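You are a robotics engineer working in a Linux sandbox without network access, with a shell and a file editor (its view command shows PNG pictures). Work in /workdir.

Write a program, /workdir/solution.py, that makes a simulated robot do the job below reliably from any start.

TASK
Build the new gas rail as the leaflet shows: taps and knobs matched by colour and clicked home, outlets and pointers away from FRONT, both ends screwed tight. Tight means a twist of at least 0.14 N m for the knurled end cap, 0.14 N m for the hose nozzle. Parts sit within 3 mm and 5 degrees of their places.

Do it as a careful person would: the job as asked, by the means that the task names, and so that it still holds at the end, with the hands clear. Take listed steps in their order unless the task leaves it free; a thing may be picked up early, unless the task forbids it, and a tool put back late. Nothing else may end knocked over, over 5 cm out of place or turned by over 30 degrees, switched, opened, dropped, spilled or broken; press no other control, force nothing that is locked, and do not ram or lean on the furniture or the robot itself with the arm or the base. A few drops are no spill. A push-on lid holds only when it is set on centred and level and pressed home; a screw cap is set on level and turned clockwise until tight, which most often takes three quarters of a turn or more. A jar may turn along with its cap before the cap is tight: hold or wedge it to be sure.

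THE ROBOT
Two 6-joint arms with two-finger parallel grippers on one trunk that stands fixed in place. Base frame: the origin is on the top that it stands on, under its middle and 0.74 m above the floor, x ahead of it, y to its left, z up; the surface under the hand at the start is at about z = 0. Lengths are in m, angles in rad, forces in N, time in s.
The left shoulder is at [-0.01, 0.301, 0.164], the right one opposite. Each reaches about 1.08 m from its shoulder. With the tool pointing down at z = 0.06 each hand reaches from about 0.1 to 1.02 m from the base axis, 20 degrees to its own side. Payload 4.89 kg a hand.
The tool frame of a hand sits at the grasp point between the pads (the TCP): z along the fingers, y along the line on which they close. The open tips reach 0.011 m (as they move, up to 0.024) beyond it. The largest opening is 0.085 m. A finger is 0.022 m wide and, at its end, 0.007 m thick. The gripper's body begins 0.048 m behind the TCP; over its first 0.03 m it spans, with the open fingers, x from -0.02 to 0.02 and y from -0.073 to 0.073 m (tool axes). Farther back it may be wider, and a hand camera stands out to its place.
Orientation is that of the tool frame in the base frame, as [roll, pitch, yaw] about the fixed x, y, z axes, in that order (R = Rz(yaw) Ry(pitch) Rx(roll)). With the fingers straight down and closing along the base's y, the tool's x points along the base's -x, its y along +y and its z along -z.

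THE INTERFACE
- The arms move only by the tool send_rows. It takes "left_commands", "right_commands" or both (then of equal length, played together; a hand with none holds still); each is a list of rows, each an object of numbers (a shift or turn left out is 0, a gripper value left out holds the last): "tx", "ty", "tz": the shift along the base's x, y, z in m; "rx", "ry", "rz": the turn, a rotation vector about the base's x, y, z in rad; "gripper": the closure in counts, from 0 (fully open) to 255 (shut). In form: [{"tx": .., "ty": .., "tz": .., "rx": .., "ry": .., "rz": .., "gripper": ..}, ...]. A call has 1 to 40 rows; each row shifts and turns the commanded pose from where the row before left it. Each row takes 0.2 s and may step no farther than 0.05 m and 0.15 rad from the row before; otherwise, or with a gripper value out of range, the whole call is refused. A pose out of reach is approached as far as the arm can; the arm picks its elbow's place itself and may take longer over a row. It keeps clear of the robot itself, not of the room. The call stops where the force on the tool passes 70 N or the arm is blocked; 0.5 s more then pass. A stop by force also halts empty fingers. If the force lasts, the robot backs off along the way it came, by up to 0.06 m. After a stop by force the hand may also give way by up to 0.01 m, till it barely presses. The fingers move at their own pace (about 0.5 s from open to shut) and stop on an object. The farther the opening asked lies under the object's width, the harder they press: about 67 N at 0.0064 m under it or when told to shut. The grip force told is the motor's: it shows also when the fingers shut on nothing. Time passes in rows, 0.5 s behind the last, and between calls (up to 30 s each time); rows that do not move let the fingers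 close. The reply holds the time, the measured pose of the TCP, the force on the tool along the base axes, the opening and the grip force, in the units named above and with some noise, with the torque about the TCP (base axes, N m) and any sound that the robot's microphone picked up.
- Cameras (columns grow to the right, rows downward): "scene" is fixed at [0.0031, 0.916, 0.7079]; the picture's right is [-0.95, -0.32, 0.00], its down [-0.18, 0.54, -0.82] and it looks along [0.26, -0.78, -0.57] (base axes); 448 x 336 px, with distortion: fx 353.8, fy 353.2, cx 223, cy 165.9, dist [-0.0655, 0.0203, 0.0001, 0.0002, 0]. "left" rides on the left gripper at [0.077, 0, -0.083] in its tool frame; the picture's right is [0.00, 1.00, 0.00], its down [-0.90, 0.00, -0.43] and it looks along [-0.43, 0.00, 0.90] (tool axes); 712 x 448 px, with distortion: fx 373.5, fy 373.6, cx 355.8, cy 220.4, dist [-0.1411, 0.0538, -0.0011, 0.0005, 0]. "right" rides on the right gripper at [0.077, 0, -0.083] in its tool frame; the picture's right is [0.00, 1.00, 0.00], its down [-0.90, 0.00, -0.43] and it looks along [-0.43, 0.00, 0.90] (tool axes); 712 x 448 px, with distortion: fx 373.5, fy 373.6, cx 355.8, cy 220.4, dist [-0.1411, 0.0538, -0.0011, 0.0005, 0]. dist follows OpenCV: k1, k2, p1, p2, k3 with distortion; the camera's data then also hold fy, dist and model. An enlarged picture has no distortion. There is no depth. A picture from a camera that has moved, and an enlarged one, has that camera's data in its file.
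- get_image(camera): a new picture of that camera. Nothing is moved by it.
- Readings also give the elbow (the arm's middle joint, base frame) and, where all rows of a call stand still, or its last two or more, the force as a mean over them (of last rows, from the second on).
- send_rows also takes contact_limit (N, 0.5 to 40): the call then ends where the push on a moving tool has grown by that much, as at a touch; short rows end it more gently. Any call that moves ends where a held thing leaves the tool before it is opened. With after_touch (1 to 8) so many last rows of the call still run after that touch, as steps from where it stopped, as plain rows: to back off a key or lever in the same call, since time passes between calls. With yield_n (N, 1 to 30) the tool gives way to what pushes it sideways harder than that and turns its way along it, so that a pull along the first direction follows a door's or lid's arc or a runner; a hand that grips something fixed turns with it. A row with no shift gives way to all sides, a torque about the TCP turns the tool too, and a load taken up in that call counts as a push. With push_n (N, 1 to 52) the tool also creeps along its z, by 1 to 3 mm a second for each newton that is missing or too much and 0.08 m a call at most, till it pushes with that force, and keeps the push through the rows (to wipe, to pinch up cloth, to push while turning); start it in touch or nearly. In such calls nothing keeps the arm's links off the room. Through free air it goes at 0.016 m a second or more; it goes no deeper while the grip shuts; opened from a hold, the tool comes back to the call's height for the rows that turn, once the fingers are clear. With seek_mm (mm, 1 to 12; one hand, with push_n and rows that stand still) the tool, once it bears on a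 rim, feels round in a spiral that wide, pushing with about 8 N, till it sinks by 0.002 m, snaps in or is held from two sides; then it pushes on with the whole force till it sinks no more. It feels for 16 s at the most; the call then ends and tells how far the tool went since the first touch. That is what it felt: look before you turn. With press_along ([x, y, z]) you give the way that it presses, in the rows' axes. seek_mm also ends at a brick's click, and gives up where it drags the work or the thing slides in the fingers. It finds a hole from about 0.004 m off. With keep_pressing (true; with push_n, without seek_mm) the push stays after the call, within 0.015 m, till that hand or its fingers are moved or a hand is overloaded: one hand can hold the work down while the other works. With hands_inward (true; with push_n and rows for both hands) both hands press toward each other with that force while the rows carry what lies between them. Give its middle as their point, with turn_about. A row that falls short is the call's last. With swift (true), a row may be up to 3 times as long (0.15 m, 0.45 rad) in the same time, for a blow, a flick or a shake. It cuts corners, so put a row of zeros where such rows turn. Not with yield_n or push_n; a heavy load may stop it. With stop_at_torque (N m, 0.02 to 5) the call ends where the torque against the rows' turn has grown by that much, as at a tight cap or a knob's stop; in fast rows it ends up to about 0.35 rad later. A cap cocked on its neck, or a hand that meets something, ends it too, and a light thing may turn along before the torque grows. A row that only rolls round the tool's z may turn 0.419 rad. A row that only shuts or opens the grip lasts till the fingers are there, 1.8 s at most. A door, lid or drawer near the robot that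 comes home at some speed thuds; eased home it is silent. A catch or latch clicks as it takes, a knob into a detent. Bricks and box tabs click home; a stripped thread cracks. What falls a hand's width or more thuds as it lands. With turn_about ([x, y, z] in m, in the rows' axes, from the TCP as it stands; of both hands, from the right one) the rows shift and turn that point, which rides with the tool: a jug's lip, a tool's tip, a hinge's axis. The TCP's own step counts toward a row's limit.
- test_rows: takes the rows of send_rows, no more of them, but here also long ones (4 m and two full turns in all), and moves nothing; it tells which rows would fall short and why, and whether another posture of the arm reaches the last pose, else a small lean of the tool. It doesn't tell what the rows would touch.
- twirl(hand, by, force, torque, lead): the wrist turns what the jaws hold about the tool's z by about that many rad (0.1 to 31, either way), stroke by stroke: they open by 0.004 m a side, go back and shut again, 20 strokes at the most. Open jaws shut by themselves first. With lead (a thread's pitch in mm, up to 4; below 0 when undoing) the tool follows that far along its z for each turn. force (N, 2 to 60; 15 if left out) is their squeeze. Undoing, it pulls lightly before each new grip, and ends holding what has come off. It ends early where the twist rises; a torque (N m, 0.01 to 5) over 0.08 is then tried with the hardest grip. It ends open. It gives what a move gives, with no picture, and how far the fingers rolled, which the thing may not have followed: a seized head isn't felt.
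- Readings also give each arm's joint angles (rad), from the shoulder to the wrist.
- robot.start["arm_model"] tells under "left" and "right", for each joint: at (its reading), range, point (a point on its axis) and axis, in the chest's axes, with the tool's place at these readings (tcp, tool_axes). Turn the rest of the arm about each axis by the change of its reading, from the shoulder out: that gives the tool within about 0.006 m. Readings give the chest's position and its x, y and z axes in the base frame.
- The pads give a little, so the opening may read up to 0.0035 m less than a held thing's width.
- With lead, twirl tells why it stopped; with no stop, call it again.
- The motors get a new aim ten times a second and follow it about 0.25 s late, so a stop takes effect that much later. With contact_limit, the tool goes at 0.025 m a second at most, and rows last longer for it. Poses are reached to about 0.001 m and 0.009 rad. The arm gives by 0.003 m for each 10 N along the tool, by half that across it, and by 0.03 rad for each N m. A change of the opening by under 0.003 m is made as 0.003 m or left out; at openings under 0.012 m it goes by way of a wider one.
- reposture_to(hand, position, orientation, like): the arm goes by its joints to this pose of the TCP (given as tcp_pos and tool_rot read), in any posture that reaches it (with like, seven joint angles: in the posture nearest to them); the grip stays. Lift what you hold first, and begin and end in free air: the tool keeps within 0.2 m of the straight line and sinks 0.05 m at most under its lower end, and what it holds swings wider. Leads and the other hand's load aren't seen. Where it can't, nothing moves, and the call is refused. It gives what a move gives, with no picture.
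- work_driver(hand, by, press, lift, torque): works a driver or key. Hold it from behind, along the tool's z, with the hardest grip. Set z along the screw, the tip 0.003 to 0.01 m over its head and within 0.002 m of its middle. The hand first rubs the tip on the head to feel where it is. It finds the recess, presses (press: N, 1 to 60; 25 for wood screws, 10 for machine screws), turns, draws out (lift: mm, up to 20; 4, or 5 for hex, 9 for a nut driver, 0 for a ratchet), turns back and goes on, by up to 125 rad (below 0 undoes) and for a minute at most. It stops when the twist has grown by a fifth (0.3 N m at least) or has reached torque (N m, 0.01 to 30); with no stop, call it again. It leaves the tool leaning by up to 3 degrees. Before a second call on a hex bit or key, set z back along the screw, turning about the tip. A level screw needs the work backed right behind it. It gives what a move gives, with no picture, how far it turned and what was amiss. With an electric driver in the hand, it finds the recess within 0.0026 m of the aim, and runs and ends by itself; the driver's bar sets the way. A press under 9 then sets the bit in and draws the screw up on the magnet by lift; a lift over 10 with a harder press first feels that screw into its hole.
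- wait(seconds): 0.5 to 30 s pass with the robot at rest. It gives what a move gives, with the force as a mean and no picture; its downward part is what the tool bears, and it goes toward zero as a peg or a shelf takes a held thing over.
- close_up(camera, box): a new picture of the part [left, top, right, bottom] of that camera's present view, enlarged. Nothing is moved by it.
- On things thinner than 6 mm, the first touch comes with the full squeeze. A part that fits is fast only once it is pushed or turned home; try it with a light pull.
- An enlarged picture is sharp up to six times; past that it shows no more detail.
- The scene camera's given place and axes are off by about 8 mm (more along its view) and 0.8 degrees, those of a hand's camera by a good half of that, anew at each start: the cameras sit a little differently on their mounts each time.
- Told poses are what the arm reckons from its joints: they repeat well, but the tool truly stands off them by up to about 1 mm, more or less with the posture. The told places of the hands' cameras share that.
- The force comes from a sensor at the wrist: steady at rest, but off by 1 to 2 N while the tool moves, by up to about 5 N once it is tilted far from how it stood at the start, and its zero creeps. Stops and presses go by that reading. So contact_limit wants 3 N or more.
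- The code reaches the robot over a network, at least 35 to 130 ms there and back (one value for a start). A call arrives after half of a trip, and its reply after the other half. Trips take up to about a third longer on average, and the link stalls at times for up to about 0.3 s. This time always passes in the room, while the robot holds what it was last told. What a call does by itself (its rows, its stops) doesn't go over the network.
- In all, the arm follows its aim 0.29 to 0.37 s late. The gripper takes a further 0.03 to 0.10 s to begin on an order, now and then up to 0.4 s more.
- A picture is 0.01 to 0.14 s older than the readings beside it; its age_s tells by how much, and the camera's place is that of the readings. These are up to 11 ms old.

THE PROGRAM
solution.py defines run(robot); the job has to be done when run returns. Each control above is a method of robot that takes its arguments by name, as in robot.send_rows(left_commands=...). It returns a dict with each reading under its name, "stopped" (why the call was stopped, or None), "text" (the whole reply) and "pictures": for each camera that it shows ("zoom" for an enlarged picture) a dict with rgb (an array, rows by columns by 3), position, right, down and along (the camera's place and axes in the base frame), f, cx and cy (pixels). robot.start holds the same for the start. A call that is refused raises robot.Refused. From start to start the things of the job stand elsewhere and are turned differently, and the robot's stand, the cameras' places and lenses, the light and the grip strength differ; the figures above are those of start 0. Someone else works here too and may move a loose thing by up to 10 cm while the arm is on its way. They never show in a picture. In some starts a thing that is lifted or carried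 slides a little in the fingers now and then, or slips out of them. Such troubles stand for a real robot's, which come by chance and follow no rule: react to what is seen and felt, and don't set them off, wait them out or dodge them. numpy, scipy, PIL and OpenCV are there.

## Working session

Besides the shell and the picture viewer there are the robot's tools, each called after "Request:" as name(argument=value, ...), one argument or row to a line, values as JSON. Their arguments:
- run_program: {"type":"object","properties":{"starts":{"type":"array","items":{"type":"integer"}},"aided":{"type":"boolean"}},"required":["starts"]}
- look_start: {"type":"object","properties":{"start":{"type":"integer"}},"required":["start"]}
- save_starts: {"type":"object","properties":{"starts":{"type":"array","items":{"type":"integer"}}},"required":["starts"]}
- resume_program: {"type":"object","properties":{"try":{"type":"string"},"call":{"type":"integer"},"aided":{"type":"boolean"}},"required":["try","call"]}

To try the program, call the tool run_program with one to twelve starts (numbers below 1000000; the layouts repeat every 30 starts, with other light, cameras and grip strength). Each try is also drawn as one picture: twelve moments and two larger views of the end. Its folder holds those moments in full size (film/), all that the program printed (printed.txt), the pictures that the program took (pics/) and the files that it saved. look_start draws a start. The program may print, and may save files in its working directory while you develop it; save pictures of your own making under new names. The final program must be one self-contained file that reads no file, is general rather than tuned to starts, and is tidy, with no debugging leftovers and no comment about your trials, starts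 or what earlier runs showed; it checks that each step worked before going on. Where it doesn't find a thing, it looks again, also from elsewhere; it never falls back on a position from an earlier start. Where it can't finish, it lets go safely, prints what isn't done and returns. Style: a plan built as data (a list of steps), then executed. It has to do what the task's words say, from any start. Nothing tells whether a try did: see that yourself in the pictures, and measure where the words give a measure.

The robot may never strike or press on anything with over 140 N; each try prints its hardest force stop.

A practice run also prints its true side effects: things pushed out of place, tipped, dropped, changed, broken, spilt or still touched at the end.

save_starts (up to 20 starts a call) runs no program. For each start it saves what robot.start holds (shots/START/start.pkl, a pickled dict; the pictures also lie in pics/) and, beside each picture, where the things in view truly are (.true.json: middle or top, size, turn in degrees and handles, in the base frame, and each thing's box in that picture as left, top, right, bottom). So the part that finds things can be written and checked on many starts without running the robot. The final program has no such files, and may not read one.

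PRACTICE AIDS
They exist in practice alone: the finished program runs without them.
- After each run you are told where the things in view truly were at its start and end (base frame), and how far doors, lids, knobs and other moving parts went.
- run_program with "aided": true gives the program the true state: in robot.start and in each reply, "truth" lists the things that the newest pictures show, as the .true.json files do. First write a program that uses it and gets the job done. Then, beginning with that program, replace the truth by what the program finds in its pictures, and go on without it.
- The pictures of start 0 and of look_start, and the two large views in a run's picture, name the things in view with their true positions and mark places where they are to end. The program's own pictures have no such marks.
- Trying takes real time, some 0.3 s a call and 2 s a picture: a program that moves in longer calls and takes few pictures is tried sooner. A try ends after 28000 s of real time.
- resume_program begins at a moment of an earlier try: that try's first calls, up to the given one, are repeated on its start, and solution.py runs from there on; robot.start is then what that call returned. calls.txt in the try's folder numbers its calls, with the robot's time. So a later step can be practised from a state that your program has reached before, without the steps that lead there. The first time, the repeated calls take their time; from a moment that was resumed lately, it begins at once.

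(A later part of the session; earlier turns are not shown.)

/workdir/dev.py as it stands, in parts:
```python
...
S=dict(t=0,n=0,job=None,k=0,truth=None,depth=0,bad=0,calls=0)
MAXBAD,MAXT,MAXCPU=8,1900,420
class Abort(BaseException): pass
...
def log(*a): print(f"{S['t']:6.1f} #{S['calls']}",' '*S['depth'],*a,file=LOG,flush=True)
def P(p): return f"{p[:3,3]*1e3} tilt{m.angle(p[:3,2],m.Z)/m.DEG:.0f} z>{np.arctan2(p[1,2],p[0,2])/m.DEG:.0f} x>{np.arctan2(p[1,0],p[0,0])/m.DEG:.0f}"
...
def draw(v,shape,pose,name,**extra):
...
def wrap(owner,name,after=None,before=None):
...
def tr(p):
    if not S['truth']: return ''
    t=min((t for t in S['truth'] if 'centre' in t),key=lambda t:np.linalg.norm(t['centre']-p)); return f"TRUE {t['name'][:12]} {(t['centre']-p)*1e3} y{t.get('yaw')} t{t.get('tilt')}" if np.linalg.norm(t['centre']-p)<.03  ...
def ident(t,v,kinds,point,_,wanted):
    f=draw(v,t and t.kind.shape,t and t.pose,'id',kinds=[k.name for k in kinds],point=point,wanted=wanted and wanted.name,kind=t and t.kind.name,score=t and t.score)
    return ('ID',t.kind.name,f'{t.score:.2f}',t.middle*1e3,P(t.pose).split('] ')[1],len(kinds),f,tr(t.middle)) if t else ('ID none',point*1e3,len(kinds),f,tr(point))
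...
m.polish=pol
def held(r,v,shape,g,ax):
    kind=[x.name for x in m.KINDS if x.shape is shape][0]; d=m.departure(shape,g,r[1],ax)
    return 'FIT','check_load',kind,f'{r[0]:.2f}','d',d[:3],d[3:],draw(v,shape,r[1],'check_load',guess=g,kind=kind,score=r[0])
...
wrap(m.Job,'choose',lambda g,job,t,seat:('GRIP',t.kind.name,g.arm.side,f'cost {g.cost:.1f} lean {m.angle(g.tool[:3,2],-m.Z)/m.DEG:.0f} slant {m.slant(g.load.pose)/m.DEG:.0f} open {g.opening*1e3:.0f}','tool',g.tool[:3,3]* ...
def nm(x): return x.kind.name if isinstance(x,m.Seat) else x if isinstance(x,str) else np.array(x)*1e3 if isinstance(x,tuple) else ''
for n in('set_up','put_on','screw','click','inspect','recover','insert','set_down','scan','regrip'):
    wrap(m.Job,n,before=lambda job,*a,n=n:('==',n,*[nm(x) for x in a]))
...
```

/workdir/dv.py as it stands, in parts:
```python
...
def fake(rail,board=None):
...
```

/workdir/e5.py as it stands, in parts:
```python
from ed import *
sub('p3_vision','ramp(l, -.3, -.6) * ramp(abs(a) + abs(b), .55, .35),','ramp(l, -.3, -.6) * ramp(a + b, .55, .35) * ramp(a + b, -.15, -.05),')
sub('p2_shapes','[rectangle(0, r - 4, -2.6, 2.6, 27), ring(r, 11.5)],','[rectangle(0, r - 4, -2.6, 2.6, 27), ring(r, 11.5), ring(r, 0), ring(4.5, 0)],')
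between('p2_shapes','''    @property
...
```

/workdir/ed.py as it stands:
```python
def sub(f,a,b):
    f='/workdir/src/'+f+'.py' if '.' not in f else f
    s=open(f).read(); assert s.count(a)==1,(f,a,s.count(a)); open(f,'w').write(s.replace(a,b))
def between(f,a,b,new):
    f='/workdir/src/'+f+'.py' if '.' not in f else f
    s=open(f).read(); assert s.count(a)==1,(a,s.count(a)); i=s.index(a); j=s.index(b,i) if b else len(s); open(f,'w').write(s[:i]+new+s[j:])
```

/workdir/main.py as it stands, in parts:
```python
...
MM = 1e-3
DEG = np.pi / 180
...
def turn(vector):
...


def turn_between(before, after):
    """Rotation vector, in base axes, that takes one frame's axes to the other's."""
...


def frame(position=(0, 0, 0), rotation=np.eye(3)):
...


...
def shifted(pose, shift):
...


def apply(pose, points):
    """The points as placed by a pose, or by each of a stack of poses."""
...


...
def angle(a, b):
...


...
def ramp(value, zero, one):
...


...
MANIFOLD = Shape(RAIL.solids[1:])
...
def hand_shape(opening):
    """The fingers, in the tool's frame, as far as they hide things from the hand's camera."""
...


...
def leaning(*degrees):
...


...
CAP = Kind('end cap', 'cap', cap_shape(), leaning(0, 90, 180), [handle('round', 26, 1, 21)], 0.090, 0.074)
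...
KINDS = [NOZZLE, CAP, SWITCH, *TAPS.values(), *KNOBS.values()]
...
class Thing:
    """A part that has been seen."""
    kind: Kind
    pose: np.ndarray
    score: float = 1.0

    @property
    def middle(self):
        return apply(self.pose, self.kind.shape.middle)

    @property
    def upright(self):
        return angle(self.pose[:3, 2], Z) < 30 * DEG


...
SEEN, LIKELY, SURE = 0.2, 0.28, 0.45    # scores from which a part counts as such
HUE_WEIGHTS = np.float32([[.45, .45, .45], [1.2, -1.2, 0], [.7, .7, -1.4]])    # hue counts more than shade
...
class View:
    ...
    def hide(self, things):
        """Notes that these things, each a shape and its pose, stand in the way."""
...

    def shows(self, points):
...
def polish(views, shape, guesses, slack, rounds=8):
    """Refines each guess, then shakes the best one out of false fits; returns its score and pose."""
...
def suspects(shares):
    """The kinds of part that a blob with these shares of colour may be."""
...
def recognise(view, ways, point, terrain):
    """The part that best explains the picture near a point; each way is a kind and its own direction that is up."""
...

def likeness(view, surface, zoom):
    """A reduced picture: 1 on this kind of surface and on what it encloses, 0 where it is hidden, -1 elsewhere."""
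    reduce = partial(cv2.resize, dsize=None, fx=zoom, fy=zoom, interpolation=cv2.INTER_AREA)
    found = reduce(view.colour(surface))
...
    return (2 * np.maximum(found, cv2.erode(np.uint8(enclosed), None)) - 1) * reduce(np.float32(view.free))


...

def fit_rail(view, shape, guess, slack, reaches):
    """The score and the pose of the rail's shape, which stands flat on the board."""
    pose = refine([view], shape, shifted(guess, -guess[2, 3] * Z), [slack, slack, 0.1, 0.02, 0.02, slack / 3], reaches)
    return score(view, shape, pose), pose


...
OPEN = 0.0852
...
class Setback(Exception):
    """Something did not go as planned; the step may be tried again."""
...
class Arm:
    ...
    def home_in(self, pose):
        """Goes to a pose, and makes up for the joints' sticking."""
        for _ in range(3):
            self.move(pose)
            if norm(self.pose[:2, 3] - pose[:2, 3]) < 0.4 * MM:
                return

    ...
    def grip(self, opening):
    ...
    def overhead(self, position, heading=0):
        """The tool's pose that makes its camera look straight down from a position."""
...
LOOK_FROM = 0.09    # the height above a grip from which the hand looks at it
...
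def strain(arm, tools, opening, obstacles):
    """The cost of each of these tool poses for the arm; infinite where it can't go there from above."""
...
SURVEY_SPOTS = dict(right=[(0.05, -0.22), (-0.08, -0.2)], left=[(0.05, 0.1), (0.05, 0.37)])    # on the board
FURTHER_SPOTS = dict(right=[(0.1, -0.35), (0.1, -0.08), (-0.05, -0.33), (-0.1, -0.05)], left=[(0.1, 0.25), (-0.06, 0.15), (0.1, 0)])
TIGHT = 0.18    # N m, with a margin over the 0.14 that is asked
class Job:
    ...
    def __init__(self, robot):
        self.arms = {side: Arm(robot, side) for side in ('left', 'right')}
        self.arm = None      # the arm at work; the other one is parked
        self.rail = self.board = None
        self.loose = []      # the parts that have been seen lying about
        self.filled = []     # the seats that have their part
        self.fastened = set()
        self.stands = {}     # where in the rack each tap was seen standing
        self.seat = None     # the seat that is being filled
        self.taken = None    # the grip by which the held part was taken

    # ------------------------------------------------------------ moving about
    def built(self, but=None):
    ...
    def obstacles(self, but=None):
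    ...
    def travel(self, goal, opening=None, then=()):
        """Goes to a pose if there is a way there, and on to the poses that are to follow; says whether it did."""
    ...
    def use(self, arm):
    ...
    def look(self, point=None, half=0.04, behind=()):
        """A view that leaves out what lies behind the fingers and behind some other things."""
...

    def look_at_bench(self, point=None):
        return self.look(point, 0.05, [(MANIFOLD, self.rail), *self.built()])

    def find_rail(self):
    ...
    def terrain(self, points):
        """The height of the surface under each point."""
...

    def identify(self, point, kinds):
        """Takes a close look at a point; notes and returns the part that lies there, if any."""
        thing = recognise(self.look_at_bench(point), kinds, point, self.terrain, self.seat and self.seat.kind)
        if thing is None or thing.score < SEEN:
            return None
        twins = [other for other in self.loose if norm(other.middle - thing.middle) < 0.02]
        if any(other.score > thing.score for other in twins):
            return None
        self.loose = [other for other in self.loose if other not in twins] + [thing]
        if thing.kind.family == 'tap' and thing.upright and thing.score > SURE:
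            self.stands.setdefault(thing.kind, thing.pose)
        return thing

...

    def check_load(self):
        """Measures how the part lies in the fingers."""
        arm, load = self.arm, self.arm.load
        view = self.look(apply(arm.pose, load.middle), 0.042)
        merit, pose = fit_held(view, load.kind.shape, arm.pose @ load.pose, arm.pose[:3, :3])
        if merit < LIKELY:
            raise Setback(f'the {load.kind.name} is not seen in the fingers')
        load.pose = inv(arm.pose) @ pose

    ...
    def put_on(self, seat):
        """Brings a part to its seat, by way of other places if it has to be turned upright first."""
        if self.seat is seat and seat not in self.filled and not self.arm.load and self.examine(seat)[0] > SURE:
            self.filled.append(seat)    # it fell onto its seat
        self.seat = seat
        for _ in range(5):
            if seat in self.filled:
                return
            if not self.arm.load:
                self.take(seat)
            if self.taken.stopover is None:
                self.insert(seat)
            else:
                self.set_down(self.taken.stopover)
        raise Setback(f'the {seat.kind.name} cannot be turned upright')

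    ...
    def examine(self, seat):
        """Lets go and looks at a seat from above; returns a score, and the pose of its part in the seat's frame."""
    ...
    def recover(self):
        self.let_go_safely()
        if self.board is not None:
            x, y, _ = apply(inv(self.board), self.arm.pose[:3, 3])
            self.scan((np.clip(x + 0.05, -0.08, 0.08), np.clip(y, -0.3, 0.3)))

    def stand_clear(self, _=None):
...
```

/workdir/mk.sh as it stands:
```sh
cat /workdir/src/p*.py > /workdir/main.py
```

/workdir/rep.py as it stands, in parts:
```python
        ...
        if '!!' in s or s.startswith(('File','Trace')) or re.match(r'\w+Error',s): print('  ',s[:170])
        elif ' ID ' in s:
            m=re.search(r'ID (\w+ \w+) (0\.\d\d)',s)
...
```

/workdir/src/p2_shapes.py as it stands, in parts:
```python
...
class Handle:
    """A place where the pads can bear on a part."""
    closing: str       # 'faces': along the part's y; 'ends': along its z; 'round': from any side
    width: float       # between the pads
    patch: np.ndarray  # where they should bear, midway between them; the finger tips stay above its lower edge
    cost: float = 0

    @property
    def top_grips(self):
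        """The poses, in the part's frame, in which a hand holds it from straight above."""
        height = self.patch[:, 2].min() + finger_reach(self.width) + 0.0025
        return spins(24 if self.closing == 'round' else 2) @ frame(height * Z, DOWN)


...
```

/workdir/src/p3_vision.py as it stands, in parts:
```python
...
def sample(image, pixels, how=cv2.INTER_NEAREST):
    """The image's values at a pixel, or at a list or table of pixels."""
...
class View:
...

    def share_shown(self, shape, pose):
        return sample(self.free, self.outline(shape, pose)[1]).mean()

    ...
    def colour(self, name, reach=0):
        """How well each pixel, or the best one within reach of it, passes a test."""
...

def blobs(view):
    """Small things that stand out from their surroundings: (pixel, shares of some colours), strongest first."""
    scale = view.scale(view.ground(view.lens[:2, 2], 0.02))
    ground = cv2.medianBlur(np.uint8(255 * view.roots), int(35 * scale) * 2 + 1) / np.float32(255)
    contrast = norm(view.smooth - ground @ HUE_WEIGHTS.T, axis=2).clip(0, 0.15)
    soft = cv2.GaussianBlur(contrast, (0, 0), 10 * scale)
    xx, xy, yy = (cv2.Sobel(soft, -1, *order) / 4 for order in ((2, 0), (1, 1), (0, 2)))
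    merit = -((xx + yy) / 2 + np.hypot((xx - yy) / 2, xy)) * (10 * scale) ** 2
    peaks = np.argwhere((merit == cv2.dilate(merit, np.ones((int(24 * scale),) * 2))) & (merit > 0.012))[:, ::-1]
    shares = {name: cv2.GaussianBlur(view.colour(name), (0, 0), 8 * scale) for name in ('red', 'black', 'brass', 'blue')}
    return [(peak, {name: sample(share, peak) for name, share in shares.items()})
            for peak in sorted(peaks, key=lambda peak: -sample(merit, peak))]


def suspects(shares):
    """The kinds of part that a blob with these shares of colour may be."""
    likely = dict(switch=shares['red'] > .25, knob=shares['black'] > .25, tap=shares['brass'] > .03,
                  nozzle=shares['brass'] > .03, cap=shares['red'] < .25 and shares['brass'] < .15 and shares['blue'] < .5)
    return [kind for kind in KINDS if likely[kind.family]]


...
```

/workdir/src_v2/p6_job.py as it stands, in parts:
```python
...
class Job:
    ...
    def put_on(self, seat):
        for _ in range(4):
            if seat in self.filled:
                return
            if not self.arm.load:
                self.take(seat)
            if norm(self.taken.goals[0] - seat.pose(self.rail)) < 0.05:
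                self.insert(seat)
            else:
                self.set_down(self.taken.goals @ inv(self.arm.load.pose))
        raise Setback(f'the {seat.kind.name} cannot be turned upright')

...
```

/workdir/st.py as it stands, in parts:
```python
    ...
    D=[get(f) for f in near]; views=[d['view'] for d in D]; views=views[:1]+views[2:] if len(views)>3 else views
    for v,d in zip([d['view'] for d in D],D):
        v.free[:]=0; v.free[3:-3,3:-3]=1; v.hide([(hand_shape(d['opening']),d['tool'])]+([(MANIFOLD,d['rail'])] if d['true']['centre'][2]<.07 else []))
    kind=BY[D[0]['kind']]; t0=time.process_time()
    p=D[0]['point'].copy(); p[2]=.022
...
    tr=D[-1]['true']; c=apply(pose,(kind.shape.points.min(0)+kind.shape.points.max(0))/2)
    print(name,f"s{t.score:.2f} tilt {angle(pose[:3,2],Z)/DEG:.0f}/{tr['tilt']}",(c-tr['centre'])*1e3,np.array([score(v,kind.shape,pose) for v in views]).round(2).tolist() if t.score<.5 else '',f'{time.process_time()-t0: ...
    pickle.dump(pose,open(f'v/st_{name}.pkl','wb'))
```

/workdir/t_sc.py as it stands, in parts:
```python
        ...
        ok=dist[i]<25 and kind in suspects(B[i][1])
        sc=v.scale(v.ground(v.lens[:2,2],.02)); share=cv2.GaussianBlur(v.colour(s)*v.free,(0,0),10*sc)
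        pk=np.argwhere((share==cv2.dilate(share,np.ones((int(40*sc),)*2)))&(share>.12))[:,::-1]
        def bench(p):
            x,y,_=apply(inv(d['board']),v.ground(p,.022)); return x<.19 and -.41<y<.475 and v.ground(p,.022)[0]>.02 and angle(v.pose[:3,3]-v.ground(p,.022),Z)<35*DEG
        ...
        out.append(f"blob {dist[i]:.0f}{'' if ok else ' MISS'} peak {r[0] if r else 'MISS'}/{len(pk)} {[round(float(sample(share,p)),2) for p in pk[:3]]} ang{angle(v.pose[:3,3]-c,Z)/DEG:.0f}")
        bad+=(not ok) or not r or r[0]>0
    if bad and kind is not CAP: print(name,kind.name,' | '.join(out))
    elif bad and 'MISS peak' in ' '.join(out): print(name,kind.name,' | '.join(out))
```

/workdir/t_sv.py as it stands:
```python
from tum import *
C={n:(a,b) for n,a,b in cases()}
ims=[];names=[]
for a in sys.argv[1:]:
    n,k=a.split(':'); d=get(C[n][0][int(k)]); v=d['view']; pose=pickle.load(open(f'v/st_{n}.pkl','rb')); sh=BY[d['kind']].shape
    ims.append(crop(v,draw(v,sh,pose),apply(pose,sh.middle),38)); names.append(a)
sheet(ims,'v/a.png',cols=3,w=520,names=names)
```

```bash
cd /workdir && python - <<'EOF'
from ed import *
between('p3_vision','def blobs(view):','def suspects','''def peaks(view, image, least):
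    """The pixels at which a patch of about a part's size stands out in the image, strongest first."""
    scale = view.bench_scale
    soft = cv2.GaussianBlur(image, (0, 0), 10 * scale)
    xx, xy, yy = (cv2.Sobel(soft, -1, *order) / 4 for order in ((2, 0), (1, 1), (0, 2)))
    merit = -((xx + yy) / 2 + np.hypot((xx - yy) / 2, xy)) * (10 * scale) ** 2
    found = np.argwhere((merit == cv2.dilate(merit, np.ones((int(24 * scale),) * 2))) & (merit > least))[:, ::-1]
    return sorted(found, key=lambda pixel: -sample(merit, pixel))


def blobs(view):
    """Small things that differ from their surroundings: (pixel, shares of some colours), strongest first."""
    ground = cv2.medianBlur(np.uint8(255 * view.roots), int(35 * view.bench_scale) * 2 + 1) / np.float32(255)
    contrast = norm(view.smooth - ground @ HUE_WEIGHTS.T, axis=2).clip(0, 0.15)
    shares = {name: cv2.GaussianBlur(view.colour(name), (0, 0), 8 * view.bench_scale)
              for name in ('red', 'black', 'brass', 'blue')}
    return [(pixel, {name: sample(share, pixel) for name, share in shares.items()}) for pixel in peaks(view, contrast, 0.012)]


''')
sub('p3_vision','''    def share_shown(self''','''    @property
    def bench_scale(self):
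        return self.scale(self.ground(self.lens[:2, 2], 0.02))

    def share_shown(self''')
between('t_sc.py',"        sc=v.scale(","        def bench","""        sc=v.bench_scale; im=v.colour(s)*v.free; pk=peaks(v,im,.04); soft=cv2.GaussianBlur(im,(0,0),10*sc); xx,xy,yy=(cv2.Sobel(soft,-1,*o)/4 for o in((2,0),(1,1),(0,2))); share=-((xx+yy)/2+np.hypot((xx-yy)/2,xy))*(10*sc)**2
""")
sub('t_sc.py',"bad+=(not ok) or not r or r[0]>0","bad+=not r or r[0]>0 or sample(share,pk[0])<.13")
sub('t_sc.py',"if bad and kind is not CAP","if bad")
EOF
sh mk.sh; python t_sc.py
```

```text
11.7 hose nozzle blob 62 MISS peak 0/2 [0.13, 0.05] ang14 | blob 18 peak MISS/3 [0.19, 0.05, 0.05] ang33
14.7 hose nozzle blob 20 peak 0/2 [0.12, 0.1] ang7 | blob 20 peak 0/1 [0.15] ang24
16.7 hose nozzle blob 14 peak 1/5 [0.12, 0.09, 0.06] ang6 | blob 48 MISS peak 0/2 [0.15, 0.11] ang28
18.0 blue tap blob 9 peak 0/3 [0.21, 0.06, 0.04] ang13 | blob 34 MISS peak MISS/2 [0.15, 0.05] ang33
18.1 green tap blob 16 peak 0/3 [0.12, 0.12, 0.07] ang3 | blob 11 peak 0/2 [0.27, 0.05] ang18
18.4 green knob blob 85 MISS peak 4/7 [0.09, 0.09, 0.08] ang9 | blob 96 MISS peak 0/7 [0.19, 0.09, 0.07] ang19
18.5 white knob blob 68 MISS peak 4/11 [0.09, 0.08, 0.08] ang9 | blob 16 peak 0/10 [0.2, 0.17, 0.11] ang19
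18.7 hose nozzle blob 18 peak 1/7 [0.22, 0.16, 0.15] ang21 | blob 17 peak 0/3 [0.13, 0.06, 0.05] ang18
23.1 green tap blob 1 peak 0/3 [0.1, 0.07, 0.06] ang1 | blob 5 peak 0/1 [0.25] ang22
23.7 hose nozzle blob 15 peak 1/5 [0.1, 0.1, 0.09] ang21 | blob 13 peak 0/5 [0.23, 0.08, 0.05] ang22
4.2 white tap blob 101 MISS peak 1/5 [0.2, 0.2, 0.19] ang8 | blob 4 peak 0/1 [0.31] ang20
4.5 white knob blob 12 peak 1/5 [0.22, 0.19, 0.17] ang9 | blob 11 peak 1/7 [0.2, 0.2, 0.14] ang14
4.7 hose nozzle blob 21 peak 0/4 [0.12, 0.08, 0.07] ang5 | blob 17 peak 0/3 [0.24, 0.13, 0.12] ang20
6.1 green tap blob 6 peak 0/3 [0.12, 0.11, 0.09] ang3 | blob 6 peak 0/1 [0.22] ang22
6.4 green knob blob 6 peak 1/7 [0.14, 0.13, 0.11] ang8 | blob 9 peak 0/7 [0.28, 0.11, 0.11] ang12
6.5 white knob blob 11 peak 1/9 [0.15, 0.14, 0.11] ang8 | blob 10 peak 0/8 [0.18, 0.13, 0.12] ang7
```

```bash
cd /workdir && cat > e6.py <<'EOF'
from ed import *
between('p3_vision','def likeness(view','def fit_rail','''def likeness(view, surface, point):
    """A coarse picture and its zoom: 1 on this surface and on what it encloses, 0 where hidden, -1 elsewhere."""
    zoom = 0.7 / view.scale(point)
    found, free = (cv2.resize(np.float32(image), None, fx=zoom, fy=zoom, interpolation=cv2.INTER_AREA)
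                   for image in (view.colour(surface), view.free))
    enclosed = binary_fill_holes(cv2.morphologyEx(np.uint8(found > 0.3), cv2.MORPH_CLOSE, np.ones((5, 5))))
    return (2 * np.maximum(found, cv2.erode(np.uint8(enclosed), None)) - 1) * free, zoom


def locate(views, surface, point):
    """The place near a point, or above it, at which several views agree on a patch of this surface."""
    places = point + np.array(list(product(range(-36, 37, 3), range(-36, 37, 3), range(-15, 90, 3)))) * MM
    merit = -6 * norm(places - point, axis=1)
    for view in views:
        image, zoom = likeness(view, surface, point)
        merit += sample(cv2.GaussianBlur(image, (0, 0), 7), view.pixels(places) * zoom)
    return places[merit.argmax()]


def triangulate(views, kind, point, terrain):
    """The part of this kind that best explains several views of a point, however it lies and whatever it lies on."""
    shape, slack, chance = kind.shape, [3, 3, 3, 8, 8, 8], np.random.default_rng(0)
    places = point + np.array(list(product(np.arange(-10.5, 11, 1.5), repeat=3))) * MM
    coarse = [(view, *likeness(view, shape.surface, point)) for view in views]

    def match(rotation):
        """How much of the right colour the silhouettes cover at their best place, and the pose there."""
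        pose, covered = frame(point - rotation @ shape.middle, rotation), 0
        for view, image, zoom in coarse:
            stencil = np.zeros((61, 61), np.float32)
            for solid in shape.solids:
                corners = (view.pixels(apply(pose, solid)) - view.pixels(point)) * zoom + 30
                cv2.fillConvexPoly(stencil, cv2.convexHull(np.int32(16 * corners)), 1, shift=4)
            covered += sample(cv2.filter2D(image, -1, stencil), view.pixels(places) * zoom)
        return covered.max(), shifted(pose, places[covered.argmax()] - point)

    def climbed(best):
        for spread in np.linspace(9, 2, 20) * DEG:
            best = max(best, match(turn(chance.normal(size=3) * spread) @ best[1][:3, :3]), key=itemgetter(0))
        return best[1]

    def merit(fit):
        body = apply(fit[1], kind.body)
        return fit[0] * max(match(fit[1][:3, :3])[0], 1) ** 2 * ramp((terrain(body) - body[:, 2]).max(), 0.012, 0.003)

    rough = sorted(map(match, Rotation.random(1200, chance).as_matrix()), key=itemgetter(0))
    single = [recognise(view, [(kind, up) for up in leaning(*range(0, 181, 15))], point, terrain) for view in views]
    guesses = [*map(climbed, rough[-24:]), *(thing.pose for thing in single if thing)]
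    _, pose = max((polish(views, shape, [guess], slack, rounds=1) for guess in guesses), key=merit)
    best, pose = polish(views, shape, [pose], slack)
    return Thing(kind, pose, best, studied=True)


''')
sub('p2_shapes','''    score: float = 1.0
''','''    score: float = 1.0
    studied: bool = False    # from several sides
''')
between('p6_job','FURTHER_SPOTS =','TIGHT','''LOOKOUTS = np.array(list(product((0.08, -0.07), (-0.33, -0.2, -0.07, 0.1, 0.25, 0.37))))    # on the board
SIDE_VIEWS = [(0, 0.14), (0, -0.14), (-0.13, 0), (0, 0), (0.07, 0.1), (0.07, -0.1)]    # from a part, by preference
''')
sub('p6_job','''        self.taken = None    # the grip by which the held part was taken
''','''        self.retrying = False
        self.taken = None    # the grip by which the held part was taken
        self.mishap = np.zeros(2)    # where on the board the hand was at the last setback
''')
sub('p6_job','''    def look_at_bench(self, point=None):
        return self.look(point, 0.05, [(MANIFOLD, self.rail), *self.built()])
''','''    def screens(self, point=None):
        """The parts of the rail that may hide the bench, or a point, from a camera above."""
        return self.built() + ([(MANIFOLD, self.rail)] if point is None or point[2] < 0.06 else [])

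    def known(self):
        return [(thing.kind.shape, thing.pose) for thing in self.loose if thing.score > SURE]
''')
between('p6_job','    def identify(self, point, kinds):','    def check_load','''    def on_bench(self, view, pixel):
        """The point at which a part seen at this pixel would lie; None if it is off the bench or seen too flat."""
        point = view.ground(pixel, 0.022)
        x, y, _ = apply(inv(self.board), point)
        steep = angle(view.pose[:3, 3] - point, Z) < 35 * DEG
        return point if x < 0.185 and -0.41 < y < 0.475 and point[0] > 0.02 and steep and view.shows(point) else None

    def note(self, thing):
        """Enters a part in the list of loose ones, unless it is doubtful or better known already."""
        if thing is None or thing.score < SEEN:
            return
        twins = [other for other in self.loose if norm(other.middle - thing.middle) < 0.02]
        if all(other.score < thing.score for other in twins):
            self.loose = [other for other in self.loose if other not in twins] + [thing]
        if thing.kind.family == 'tap' and thing.upright and thing.score > SURE and not self.seat:
            self.stands[thing.kind] = thing.pose

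    def identify(self, point, kinds):
        """The part of one of these kinds, lying in a common way, that a close look shows at a point."""
        view = self.look(point, 0.05, self.screens(point))
        return recognise(view, [(kind, up) for kind in kinds for up in kind.rests], point, self.terrain)

    def study(self, point, kind):
        """The part of this kind, lying in any way, that looks from three sides show at a point."""
        views = []
        for offset in SIDE_VIEWS:
            tool = self.arm.overhead(point + np.r_[offset, 0.26])
            if len(views) < 3 and strain(self.arm, tool[None], OPEN, self.obstacles())[0] < np.inf and self.travel(tool, OPEN):
                views.append(self.look(point, 0.06, self.built() + self.known()))
        if len(views) < 2:
            return None
        point = locate(views, kind.shape.surface, point)
        return triangulate([view.hide(self.screens(point)) for view in views], kind, point, self.terrain)

    def scan(self, spot):
        """Looks down from over a spot of the board and brings the list of loose parts up to date; returns the view."""
        arms = sorted(self.arms.values(), key=lambda arm: arm is not self.arm)
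        if not any(self.travel(self.use(arm).overhead(apply(self.board, np.r_[spot, 0.42])), OPEN) for arm in arms):
            return None
        view = self.look(behind=self.screens())
        found = blobs(view)

        def at(thing, pixel):
            return norm(view.pixels(thing.middle) - pixel) < 25 * view.scale(thing.middle)

        self.loose = [thing for thing in self.loose
                      if not view.shows(thing.middle) or any(at(thing, pixel) for pixel, _ in found)]
        for pixel, shares in found:
            point, kinds = self.on_bench(view, pixel), suspects(shares)
            if point is not None and kinds and not any(at(thing, pixel) and thing.score > SURE for thing in self.loose):
                self.note(self.identify(point, kinds))
        return view

    def survey(self, side):
        self.use(self.arms[side])
        for spot in SURVEY_SPOTS[side]:
            self.scan(spot)

    def find(self, kind):
        """The likeliest loose part of this kind; if none is known, looks round, nearest to the last mishap first."""
        def best(least):
            things = [thing for thing in self.loose if thing.kind is kind and thing.score > least]
            return max(things, key=attrgetter('score'), default=None)

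        for spot in sorted(LOOKOUTS, key=lambda spot: norm(spot - self.mishap)):
            if best(LIKELY):
                break
            for thing in self.loose:
                if thing.kind.family == kind.family:    # it may have been taken for one of another colour
                    thing.score = min(thing.score, SURE)
            view = self.scan(spot)
            pixels = peaks(view, view.colour(kind.shape.surface) * view.hide(self.known()).free, 0.08) if view else []
            points = [self.on_bench(view, pixel) for pixel in pixels]
            for point in [point for point in points if point is not None][:2]:
                if not best(LIKELY):
                    self.note(self.study(point, kind))
        if not best(SEEN):
            raise Setback(f'no {kind.name} is to be seen')
        return best(SEEN)

    def look_again(self, thing):
        """The part as it lies now. One look is enough unless it is hard to make out or has given trouble."""
        kind, point = thing.kind, thing.middle
        self.loose.remove(thing)
        if thing.studied:
            merit, pose = polish([self.look(point, 0.05, self.screens(point))], kind.shape, [thing.pose], [2, 2, .5, 2, 2, 6])
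            seen, enough = Thing(kind, pose, merit, studied=True), merit > max(LIKELY, 0.6 * thing.score)
        else:
            seen = self.identify(point, [other for other in KINDS if other.family == kind.family])
            enough = seen and seen.score > SURE and not self.retrying
        if not enough:
            studied = self.study(point, kind)
            seen = studied if studied and studied.score > LIKELY else seen
        self.note(seen)
        if seen not in self.loose or seen.kind is not kind:
            raise Setback(f'the {kind.name} is not where it was seen')
        return seen

''')
sub('p6_job','''        for _ in range(3):
            self.travel(shifted(grip.tool, LOOK_FROM''','''        for _ in range(4):
            self.travel(shifted(grip.tool, LOOK_FROM''')
sub('p6_job','''        if self.seat is seat and seat not in self.filled and not self.arm.load and self.examine(seat)[0] > SURE:
            self.filled.append(seat)    # it fell onto its seat
        self.seat = seat
''','''        self.seat, self.retrying = seat, self.seat is seat
        if self.retrying and seat not in self.filled and not self.arm.load and self.examine(seat)[0] > SURE:
            self.filled.append(seat)    # it fell onto its seat
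''')
sub('p6_job','''            x, y, _ = apply(inv(self.board), self.arm.pose[:3, 3])
            self.scan((np.clip(x + 0.05, -0.08, 0.08), np.clip(y, -0.3, 0.3)))
''','''            self.mishap = apply(inv(self.board), self.arm.pose[:3, 3])[:2]
            self.scan(np.clip(self.mishap + [0.05, 0], LOOKOUTS.min(0), LOOKOUTS.max(0)))
''')
# dev hooks
between('dev.py','def ident(t,v,kinds','def held(',"""def ident(t,v,ways,point,_):
    kinds=sorted({k.name for k,_ in ways})
    if sys._getframe(2).f_code.co_name!='identify': return ('id',t and f'{t.score:.2f}')
    f=draw(v,t and t.kind.shape,t and t.pose,'id',kinds=kinds,point=point,kind=t and t.kind.name,score=t and t.score)
    return ('ID',t.kind.name,f'{t.score:.2f}',t.middle*1e3,P(t.pose).split('] ')[1],len(kinds),f,tr(t.middle)) if t else ('ID none',point*1e3,len(kinds),f,tr(point))
wrap(m,'recognise',ident)
wrap(m,'triangulate',lambda t,vs,kind,point,_:('STUDY',kind.name,f'{t.score:.2f}',t.middle*1e3,P(t.pose).split('] ')[1],*[draw(v,kind.shape,t.pose,'study',kind=kind.name,point=point,score=t.score) for v in vs],tr(t.middle)))
_pol=m.polish
def pol(vs,shape,guesses,*a,**k):
    r=_pol(vs,shape,guesses,*a,**k)
    who=sys._getframe(1).f_code.co_name
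    if who in('examine','look_again'):
        g=guesses[0]; kind=[x.name for x in m.KINDS if x.shape is shape][0]
        log('FIT',who,kind,f'{r[0]:.2f}','d',(m.apply(r[1],shape.middle)-m.apply(g,shape.middle))*1e3,m.turn_between(g,r[1])/m.DEG,draw(vs[0],shape,r[1],who,guess=g,kind=kind,score=r[0]))
    return r
m.polish=pol
""")
sub('dev.py',"if isinstance(x,tuple) else","if isinstance(x,(tuple,np.ndarray)) and np.size(x)<4 else x.name if isinstance(x,m.Kind) else")
sub('dev.py',"'scan','regrip')","'scan','regrip','study')")
sub('dev.py',"MAXBAD,MAXT,MAXCPU=8,1900,420","MAXBAD,MAXT,MAXCPU=14,2600,900")
sub('rep.py',"        elif ' ID ' in s:","        elif 'STUDY' in s or ('GRIP' in s and 'stopover False' not in s): print('  ',s[:170])\n        elif ' ID ' in s:")
between('st.py',"    for v,d in zip(","    tr=D","""    for v,d in zip([d['view'] for d in D],D):
        v.free[:]=0; v.free[3:-3,3:-3]=1; v.hide([(hand_shape(d['opening']),d['tool'])])
    kind=BY[D[0]['kind']]; t0=time.process_time()
    p=D[0]['point'].copy(); p[2]=.022; p=locate(views,kind.shape.surface,p)
    if p[2]<.06: [v.hide([(MANIFOLD,D[0]['rail'])]) for v in views]
    t=triangulate(views,kind,p,fake(D[0]['rail'],D[0]['board']).terrain); pose=t.pose
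""")
sub('st.py',"    print(name,","    if t.score<.5 or norm(c-tr['centre'])>.0035 or abs(angle(pose[:3,2],Z)/DEG-tr['tilt'])>4: print(name,")
EOF
python e6.py; sh mk.sh; python -m pyflakes main.py 2>/dev/null; for f in tap cap nozzle; do python st.py $f 0 > v/o0.txt & python st.py $f 1 > v/o1.txt; wait; echo $f; cat v/o0.txt v/o1.txt; done
```

```text
tap
cap
1.6 s0.49 tilt 88/87 [ 0.6  0.5 -0.3] [0.61, 0.35, 0.5] 12.5s
23.6 s0.18 tilt 64/180 [ 1.1 -2.3  3.6] [0.12, 0.41, 0.02] 12.9s
nozzle
16.7 s0.15 tilt 163/80 [-22.5  25.8   7.9] [0.02, 0.04, 0.37] 17.7s
4.7 s0.15 tilt 156/79 [-62.2  19.3  18.1] [0.0, 0.45, 0.0] 16.7s
```

```bash
cd /workdir && sh mk.sh && python -c "import main; print('ok')" && wc -l main.py && cat solution.py && python t_sv.py 23.6:0 23.6:2 23.6:3 16.7:0 16.7:2 16.7:3 4.7:0 4.7:2 4.7:3 && echo drawn
```

```text
ok
1662 main.py
import sys; sys.path.insert(0,'/workdir')
from collect18 import run
drawn
```

View /workdir/v/a.png

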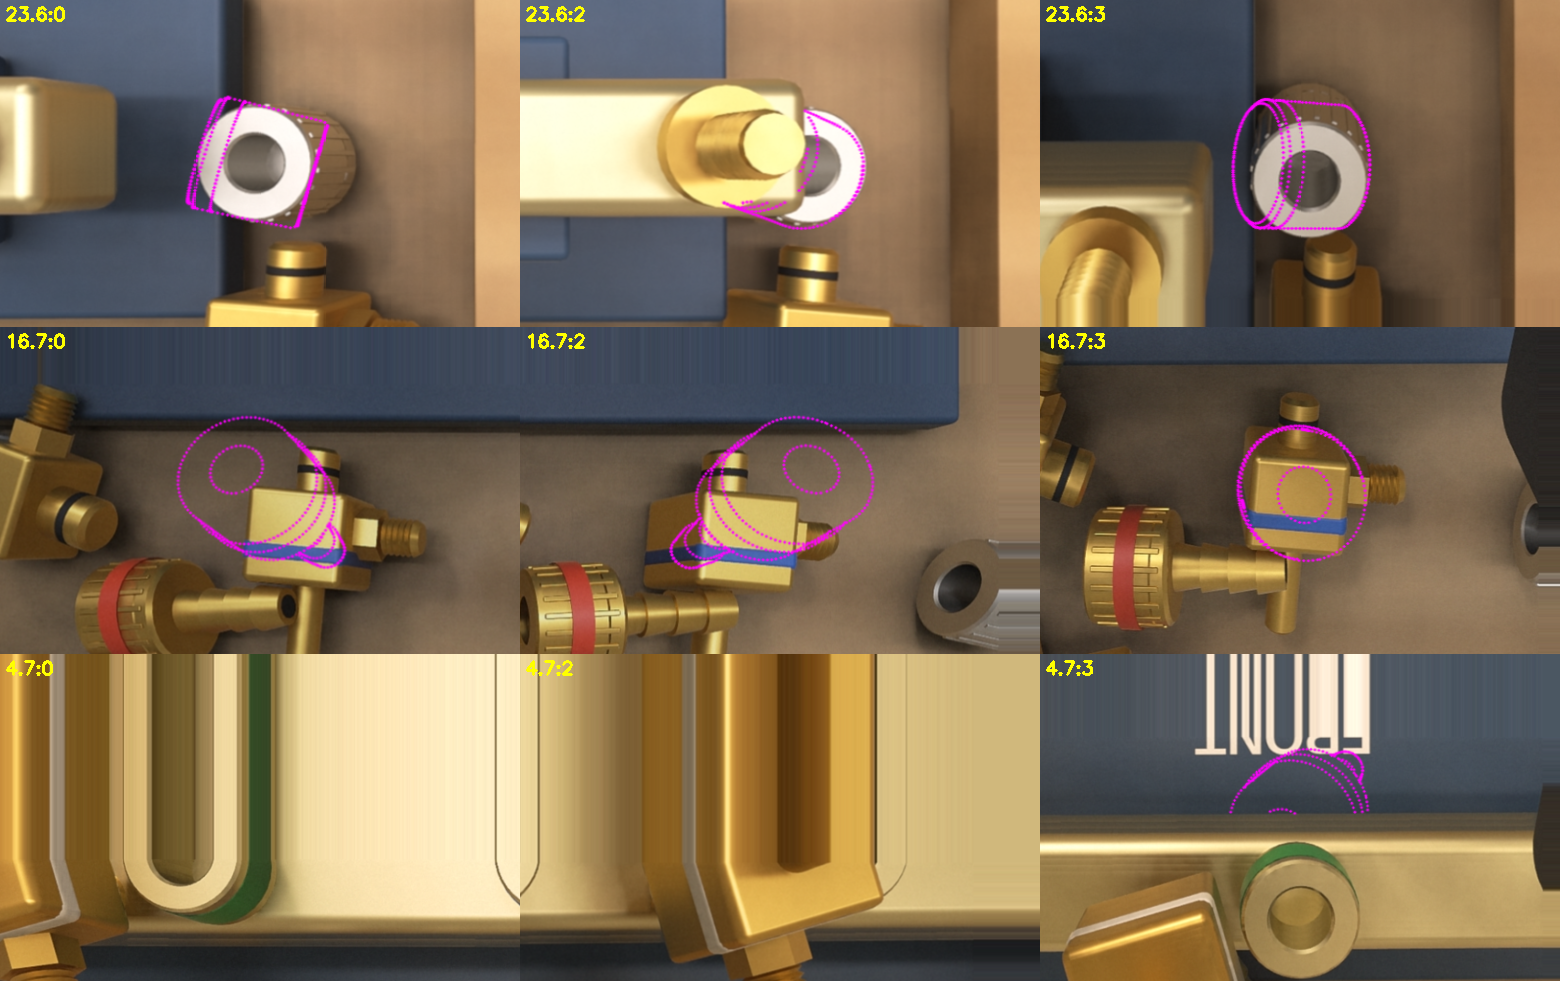

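```bash
cd /workdir; ls; wc -l src/*; cat mk.sh; cat solution.py; cat dev.py
```

```text
__pycache__
cal.pkl
collect13.py
collect18.py
cs.py
data.py
dev.py
devlib.py
dv.py
e1.py
e2.py
e3.py
e4.py
e5.py
e6.py
ed.py
geo1.py
geo2.py
geo3.py
gt.pkl
lay.py
layouts.txt
main.py
mk.sh
od.py
ov.py
pics
rep.py
runs
sheet.py
shots
solution.py
src
src_v1
src_v2
src_v3
st.py
start0
t1.py
t_b.py
t_big.py
t_blob.py
t_cal.py
t_cal2.py
t_cal3.py
t_cap.py
t_click.py
t_comp.py
t_f.py
t_fing.py
t_fing2.py
t_gt.py
t_id.py
t_load.py
t_loadlib.py
t_mask.py
t_one.py
t_part.py
t_plan.py
t_rail.py
t_rail2.py
t_ring.py
t_sc.py
t_show.py
t_show2.py
t_sink.py
t_sv.py
t_tune.py
t_tv.py
tab.py
tum.py
v
vis0.py
x0.pkl
   14 src/p0_head.py
  140 src/p1_geometry.py
  210 src/p2_shapes.py
  435 src/p3_vision.py
  204 src/p4_arms.py
  112 src/p5_grips.py
  500 src/p6_job.py
   47 src/p7_plan.py
 1662 total
cat /workdir/src/p*.py > /workdir/main.py
import sys; sys.path.insert(0,'/workdir')
from collect18 import run
"""Development wrapper: logs to log.txt and saves overlays; main.py stays clean."""
import os; os.environ['OMP_NUM_THREADS']='1'; os.environ['OPENBLAS_NUM_THREADS']='1'
import sys,time,functools,traceback,importlib.util,pickle
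import numpy as np, cv2
cv2.setNumThreads(1)
spec=importlib.util.spec_from_file_location('main','/workdir/main.py'); m=importlib.util.module_from_spec(spec); sys.modules['main']=m; spec.loader.exec_module(m)
np.set_printoptions(precision=1,suppress=True,linewidth=200)
S=dict(t=0,n=0,job=None,k=0,truth=None,depth=0,bad=0,calls=0)
MAXBAD,MAXT,MAXCPU=14,2600,900
class Abort(BaseException): pass
LOG=open('log.txt','w')
def log(*a): print(f"{S['t']:6.1f} #{S['calls']}",' '*S['depth'],*a,file=LOG,flush=True)
def P(p): return f"{p[:3,3]*1e3} tilt{m.angle(p[:3,2],m.Z)/m.DEG:.0f} z>{np.arctan2(p[1,2],p[0,2])/m.DEG:.0f} x>{np.arctan2(p[1,0],p[0,0])/m.DEG:.0f}"
_vi=m.View.__init__
def vi(v,p,c): _vi(v,p,c); v.picture=p
m.View.__init__=vi
def draw(v,shape,pose,name,**extra):
    im=np.ascontiguousarray(v.rgb[...,::-1]).copy()
    if shape is not None:
        px=v.outline(shape,pose)[1]
        for u in px[m.sample(v.free,px)>0]: cv2.circle(im,tuple((u*16).round().astype(int)),14,(255,0,255),-1,cv2.LINE_AA,4)
    S['k']+=1; f=f"o{S['k']:03d}_{name.replace(' ','_')}"; cv2.imwrite(f+'.jpg',im,[1,80])
    p=dict(v.picture); p['png']=cv2.imencode('.png',p.pop('rgb'))[1]
    j=S['job']; a=j.arm
    pickle.dump(dict(p=p,mount=v.camera.mount,tint=v.camera.tint,free=np.packbits(v.free),pose=pose,rail=j.rail,board=j.board,tool=a.pose,opening=a.opening,truth=S['truth'],**extra),open(f+'.pkl','wb'))
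    return f[:4]
class Proxy:
    def __init__(s,r): s._r=r; s.start=r.start; s.Refused=r.Refused
    def __getattr__(s,name):
        def f(**k):
            if S['t']>MAXT or S['bad']>MAXBAD or time.process_time()>MAXCPU: raise Abort()
            r=getattr(s._r,name)(**k); S['t']=r.get('time',S['t']); S['calls']+=1
            if name=='send_rows':
                h='left' if 'left_commands' in k else 'right'; rows=k[h+'_commands']
                d=np.array([[x.get(c,0) for c in('tx','ty','tz','rx','ry','rz')] for x in rows]).sum(0)
                log('.',h[0],len(rows),d[:3]*1e3,f'{np.linalg.norm(d[3:]):.2f}',rows[0].get('gripper',''),' '.join(f'{a[:4]}={b}' for a,b in k.items() if 'comm' not in a and 'along' not in a),'->',np.array(r[h+'_tcp_pos'])*1e3,'F',np.array(r[h+'_ft_force']),'Tz',r[h+'_ft_torque'][2],'w',round(r[h+'_gripper_width']*1e3,1),round(r[h+'_finger_force']),'q',round(r[h+'_joint angles'][-1],2),r.get('heard') or '',(r['stopped'] or '').split('hand): ')[-1].split('; the commanded')[0][:110])
            elif name=='test_rows':
                if 'short' in r['text']: log('oracle',r['text'][:200])
            if r.get('truth'): S['truth']=r['truth']['things'] if isinstance(r['truth'],dict) else r['truth']
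            return r
        return f
def wrap(owner,name,after=None,before=None):
    fn=getattr(owner,name)
    @functools.wraps(fn)
    def g(*a,**k):
        if before: log(*before(*a,**k))
        S['depth']+=1; t0=time.process_time()
        try: r=fn(*a,**k)
        finally: S['depth']-=1
        if after: log(*after(r,*a,**k),f'{time.process_time()-t0:.1f}s')
        return r
    setattr(owner,name,g)
_ji=m.Job.__init__
def ji(j,r): _ji(j,r); S['job']=j
m.Job.__init__=ji
def tr(p):
    if not S['truth']: return ''
    t=min((t for t in S['truth'] if 'centre' in t),key=lambda t:np.linalg.norm(t['centre']-p)); return f"TRUE {t['name'][:12]} {(t['centre']-p)*1e3} y{t.get('yaw')} t{t.get('tilt')}" if np.linalg.norm(t['centre']-p)<.03 else 'JUNK'
def ident(t,v,ways,point,_):
    kinds=sorted({k.name for k,_ in ways})
    if sys._getframe(2).f_code.co_name!='identify': return ('id',t and f'{t.score:.2f}')
    f=draw(v,t and t.kind.shape,t and t.pose,'id',kinds=kinds,point=point,kind=t and t.kind.name,score=t and t.score)
    return ('ID',t.kind.name,f'{t.score:.2f}',t.middle*1e3,P(t.pose).split('] ')[1],len(kinds),f,tr(t.middle)) if t else ('ID none',point*1e3,len(kinds),f,tr(point))
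wrap(m,'recognise',ident)
wrap(m,'triangulate',lambda t,vs,kind,point,_:('STUDY',kind.name,f'{t.score:.2f}',t.middle*1e3,P(t.pose).split('] ')[1],*[draw(v,kind.shape,t.pose,'study',kind=kind.name,point=point,score=t.score) for v in vs],tr(t.middle)))
_pol=m.polish
def pol(vs,shape,guesses,*a,**k):
    r=_pol(vs,shape,guesses,*a,**k)
    who=sys._getframe(1).f_code.co_name
    if who in('examine','look_again'):
        g=guesses[0]; kind=[x.name for x in m.KINDS if x.shape is shape][0]
        log('FIT',who,kind,f'{r[0]:.2f}','d',(m.apply(r[1],shape.middle)-m.apply(g,shape.middle))*1e3,m.turn_between(g,r[1])/m.DEG,draw(vs[0],shape,r[1],who,guess=g,kind=kind,score=r[0]))
    return r
m.polish=pol
def held(r,v,shape,g,ax):
    kind=[x.name for x in m.KINDS if x.shape is shape][0]; d=m.departure(shape,g,r[1],ax)
    return 'FIT','check_load',kind,f'{r[0]:.2f}','d',d[:3],d[3:],draw(v,shape,r[1],'check_load',guess=g,kind=kind,score=r[0])
wrap(m,'fit_held',held)
wrap(m,'fit_rail',lambda r,v,sh,g,*a:('RAIL',f'{r[0]:.2f}',r[1][:3,3]*1e3,(r[1][:3,3]-g[:3,3])*1e3,f'{np.arctan2(r[1][1,0],r[1][0,0])/m.DEG:.2f}',draw(v,sh,r[1],'rail',guess=g) if r[0]<.55 else ''))
wrap(m,'calibrate',lambda r,v,g,*a:('CAL',len(v),P(r[0]),f'{r[1]:.2f}',v[0].camera.mount[:3,3]*1e3,m.turn_between(np.eye(4),v[0].camera.mount)/m.DEG))
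wrap(m.Job,'choose',lambda g,job,t,seat:('GRIP',t.kind.name,g.arm.side,f'cost {g.cost:.1f} lean {m.angle(g.tool[:3,2],-m.Z)/m.DEG:.0f} slant {m.slant(g.load.pose)/m.DEG:.0f} open {g.opening*1e3:.0f}','tool',g.tool[:3,3]*1e3,'hold',g.load.middle*1e3,g.load.pose[:3,2].round(2).tolist(),'stopover',g.stopover is not None and len(g.stopover)))
def nm(x): return x.kind.name if isinstance(x,m.Seat) else x if isinstance(x,str) else np.array(x)*1e3 if isinstance(x,(tuple,np.ndarray)) and np.size(x)<4 else x.name if isinstance(x,m.Kind) else ''
for n in('set_up','put_on','screw','click','inspect','recover','insert','set_down','scan','regrip','study'):
    wrap(m.Job,n,before=lambda job,*a,n=n:('==',n,*[nm(x) for x in a]))
for st in m.PLAN: st.actions=tuple(getattr(m.Job,a.__name__) for a in st.actions)
def _print(*a): S['bad']+=1; log('!!',*a); print(f"{S['t']:.0f}",*a)
m.print=_print
def run(robot):
    try: m.run(Proxy(robot))
    except Abort: log('!! ABORT'); print('ABORT')
    except Exception: log('!!',traceback.format_exc()); raise
    finally: log('!! cpu',round(time.process_time()))
```

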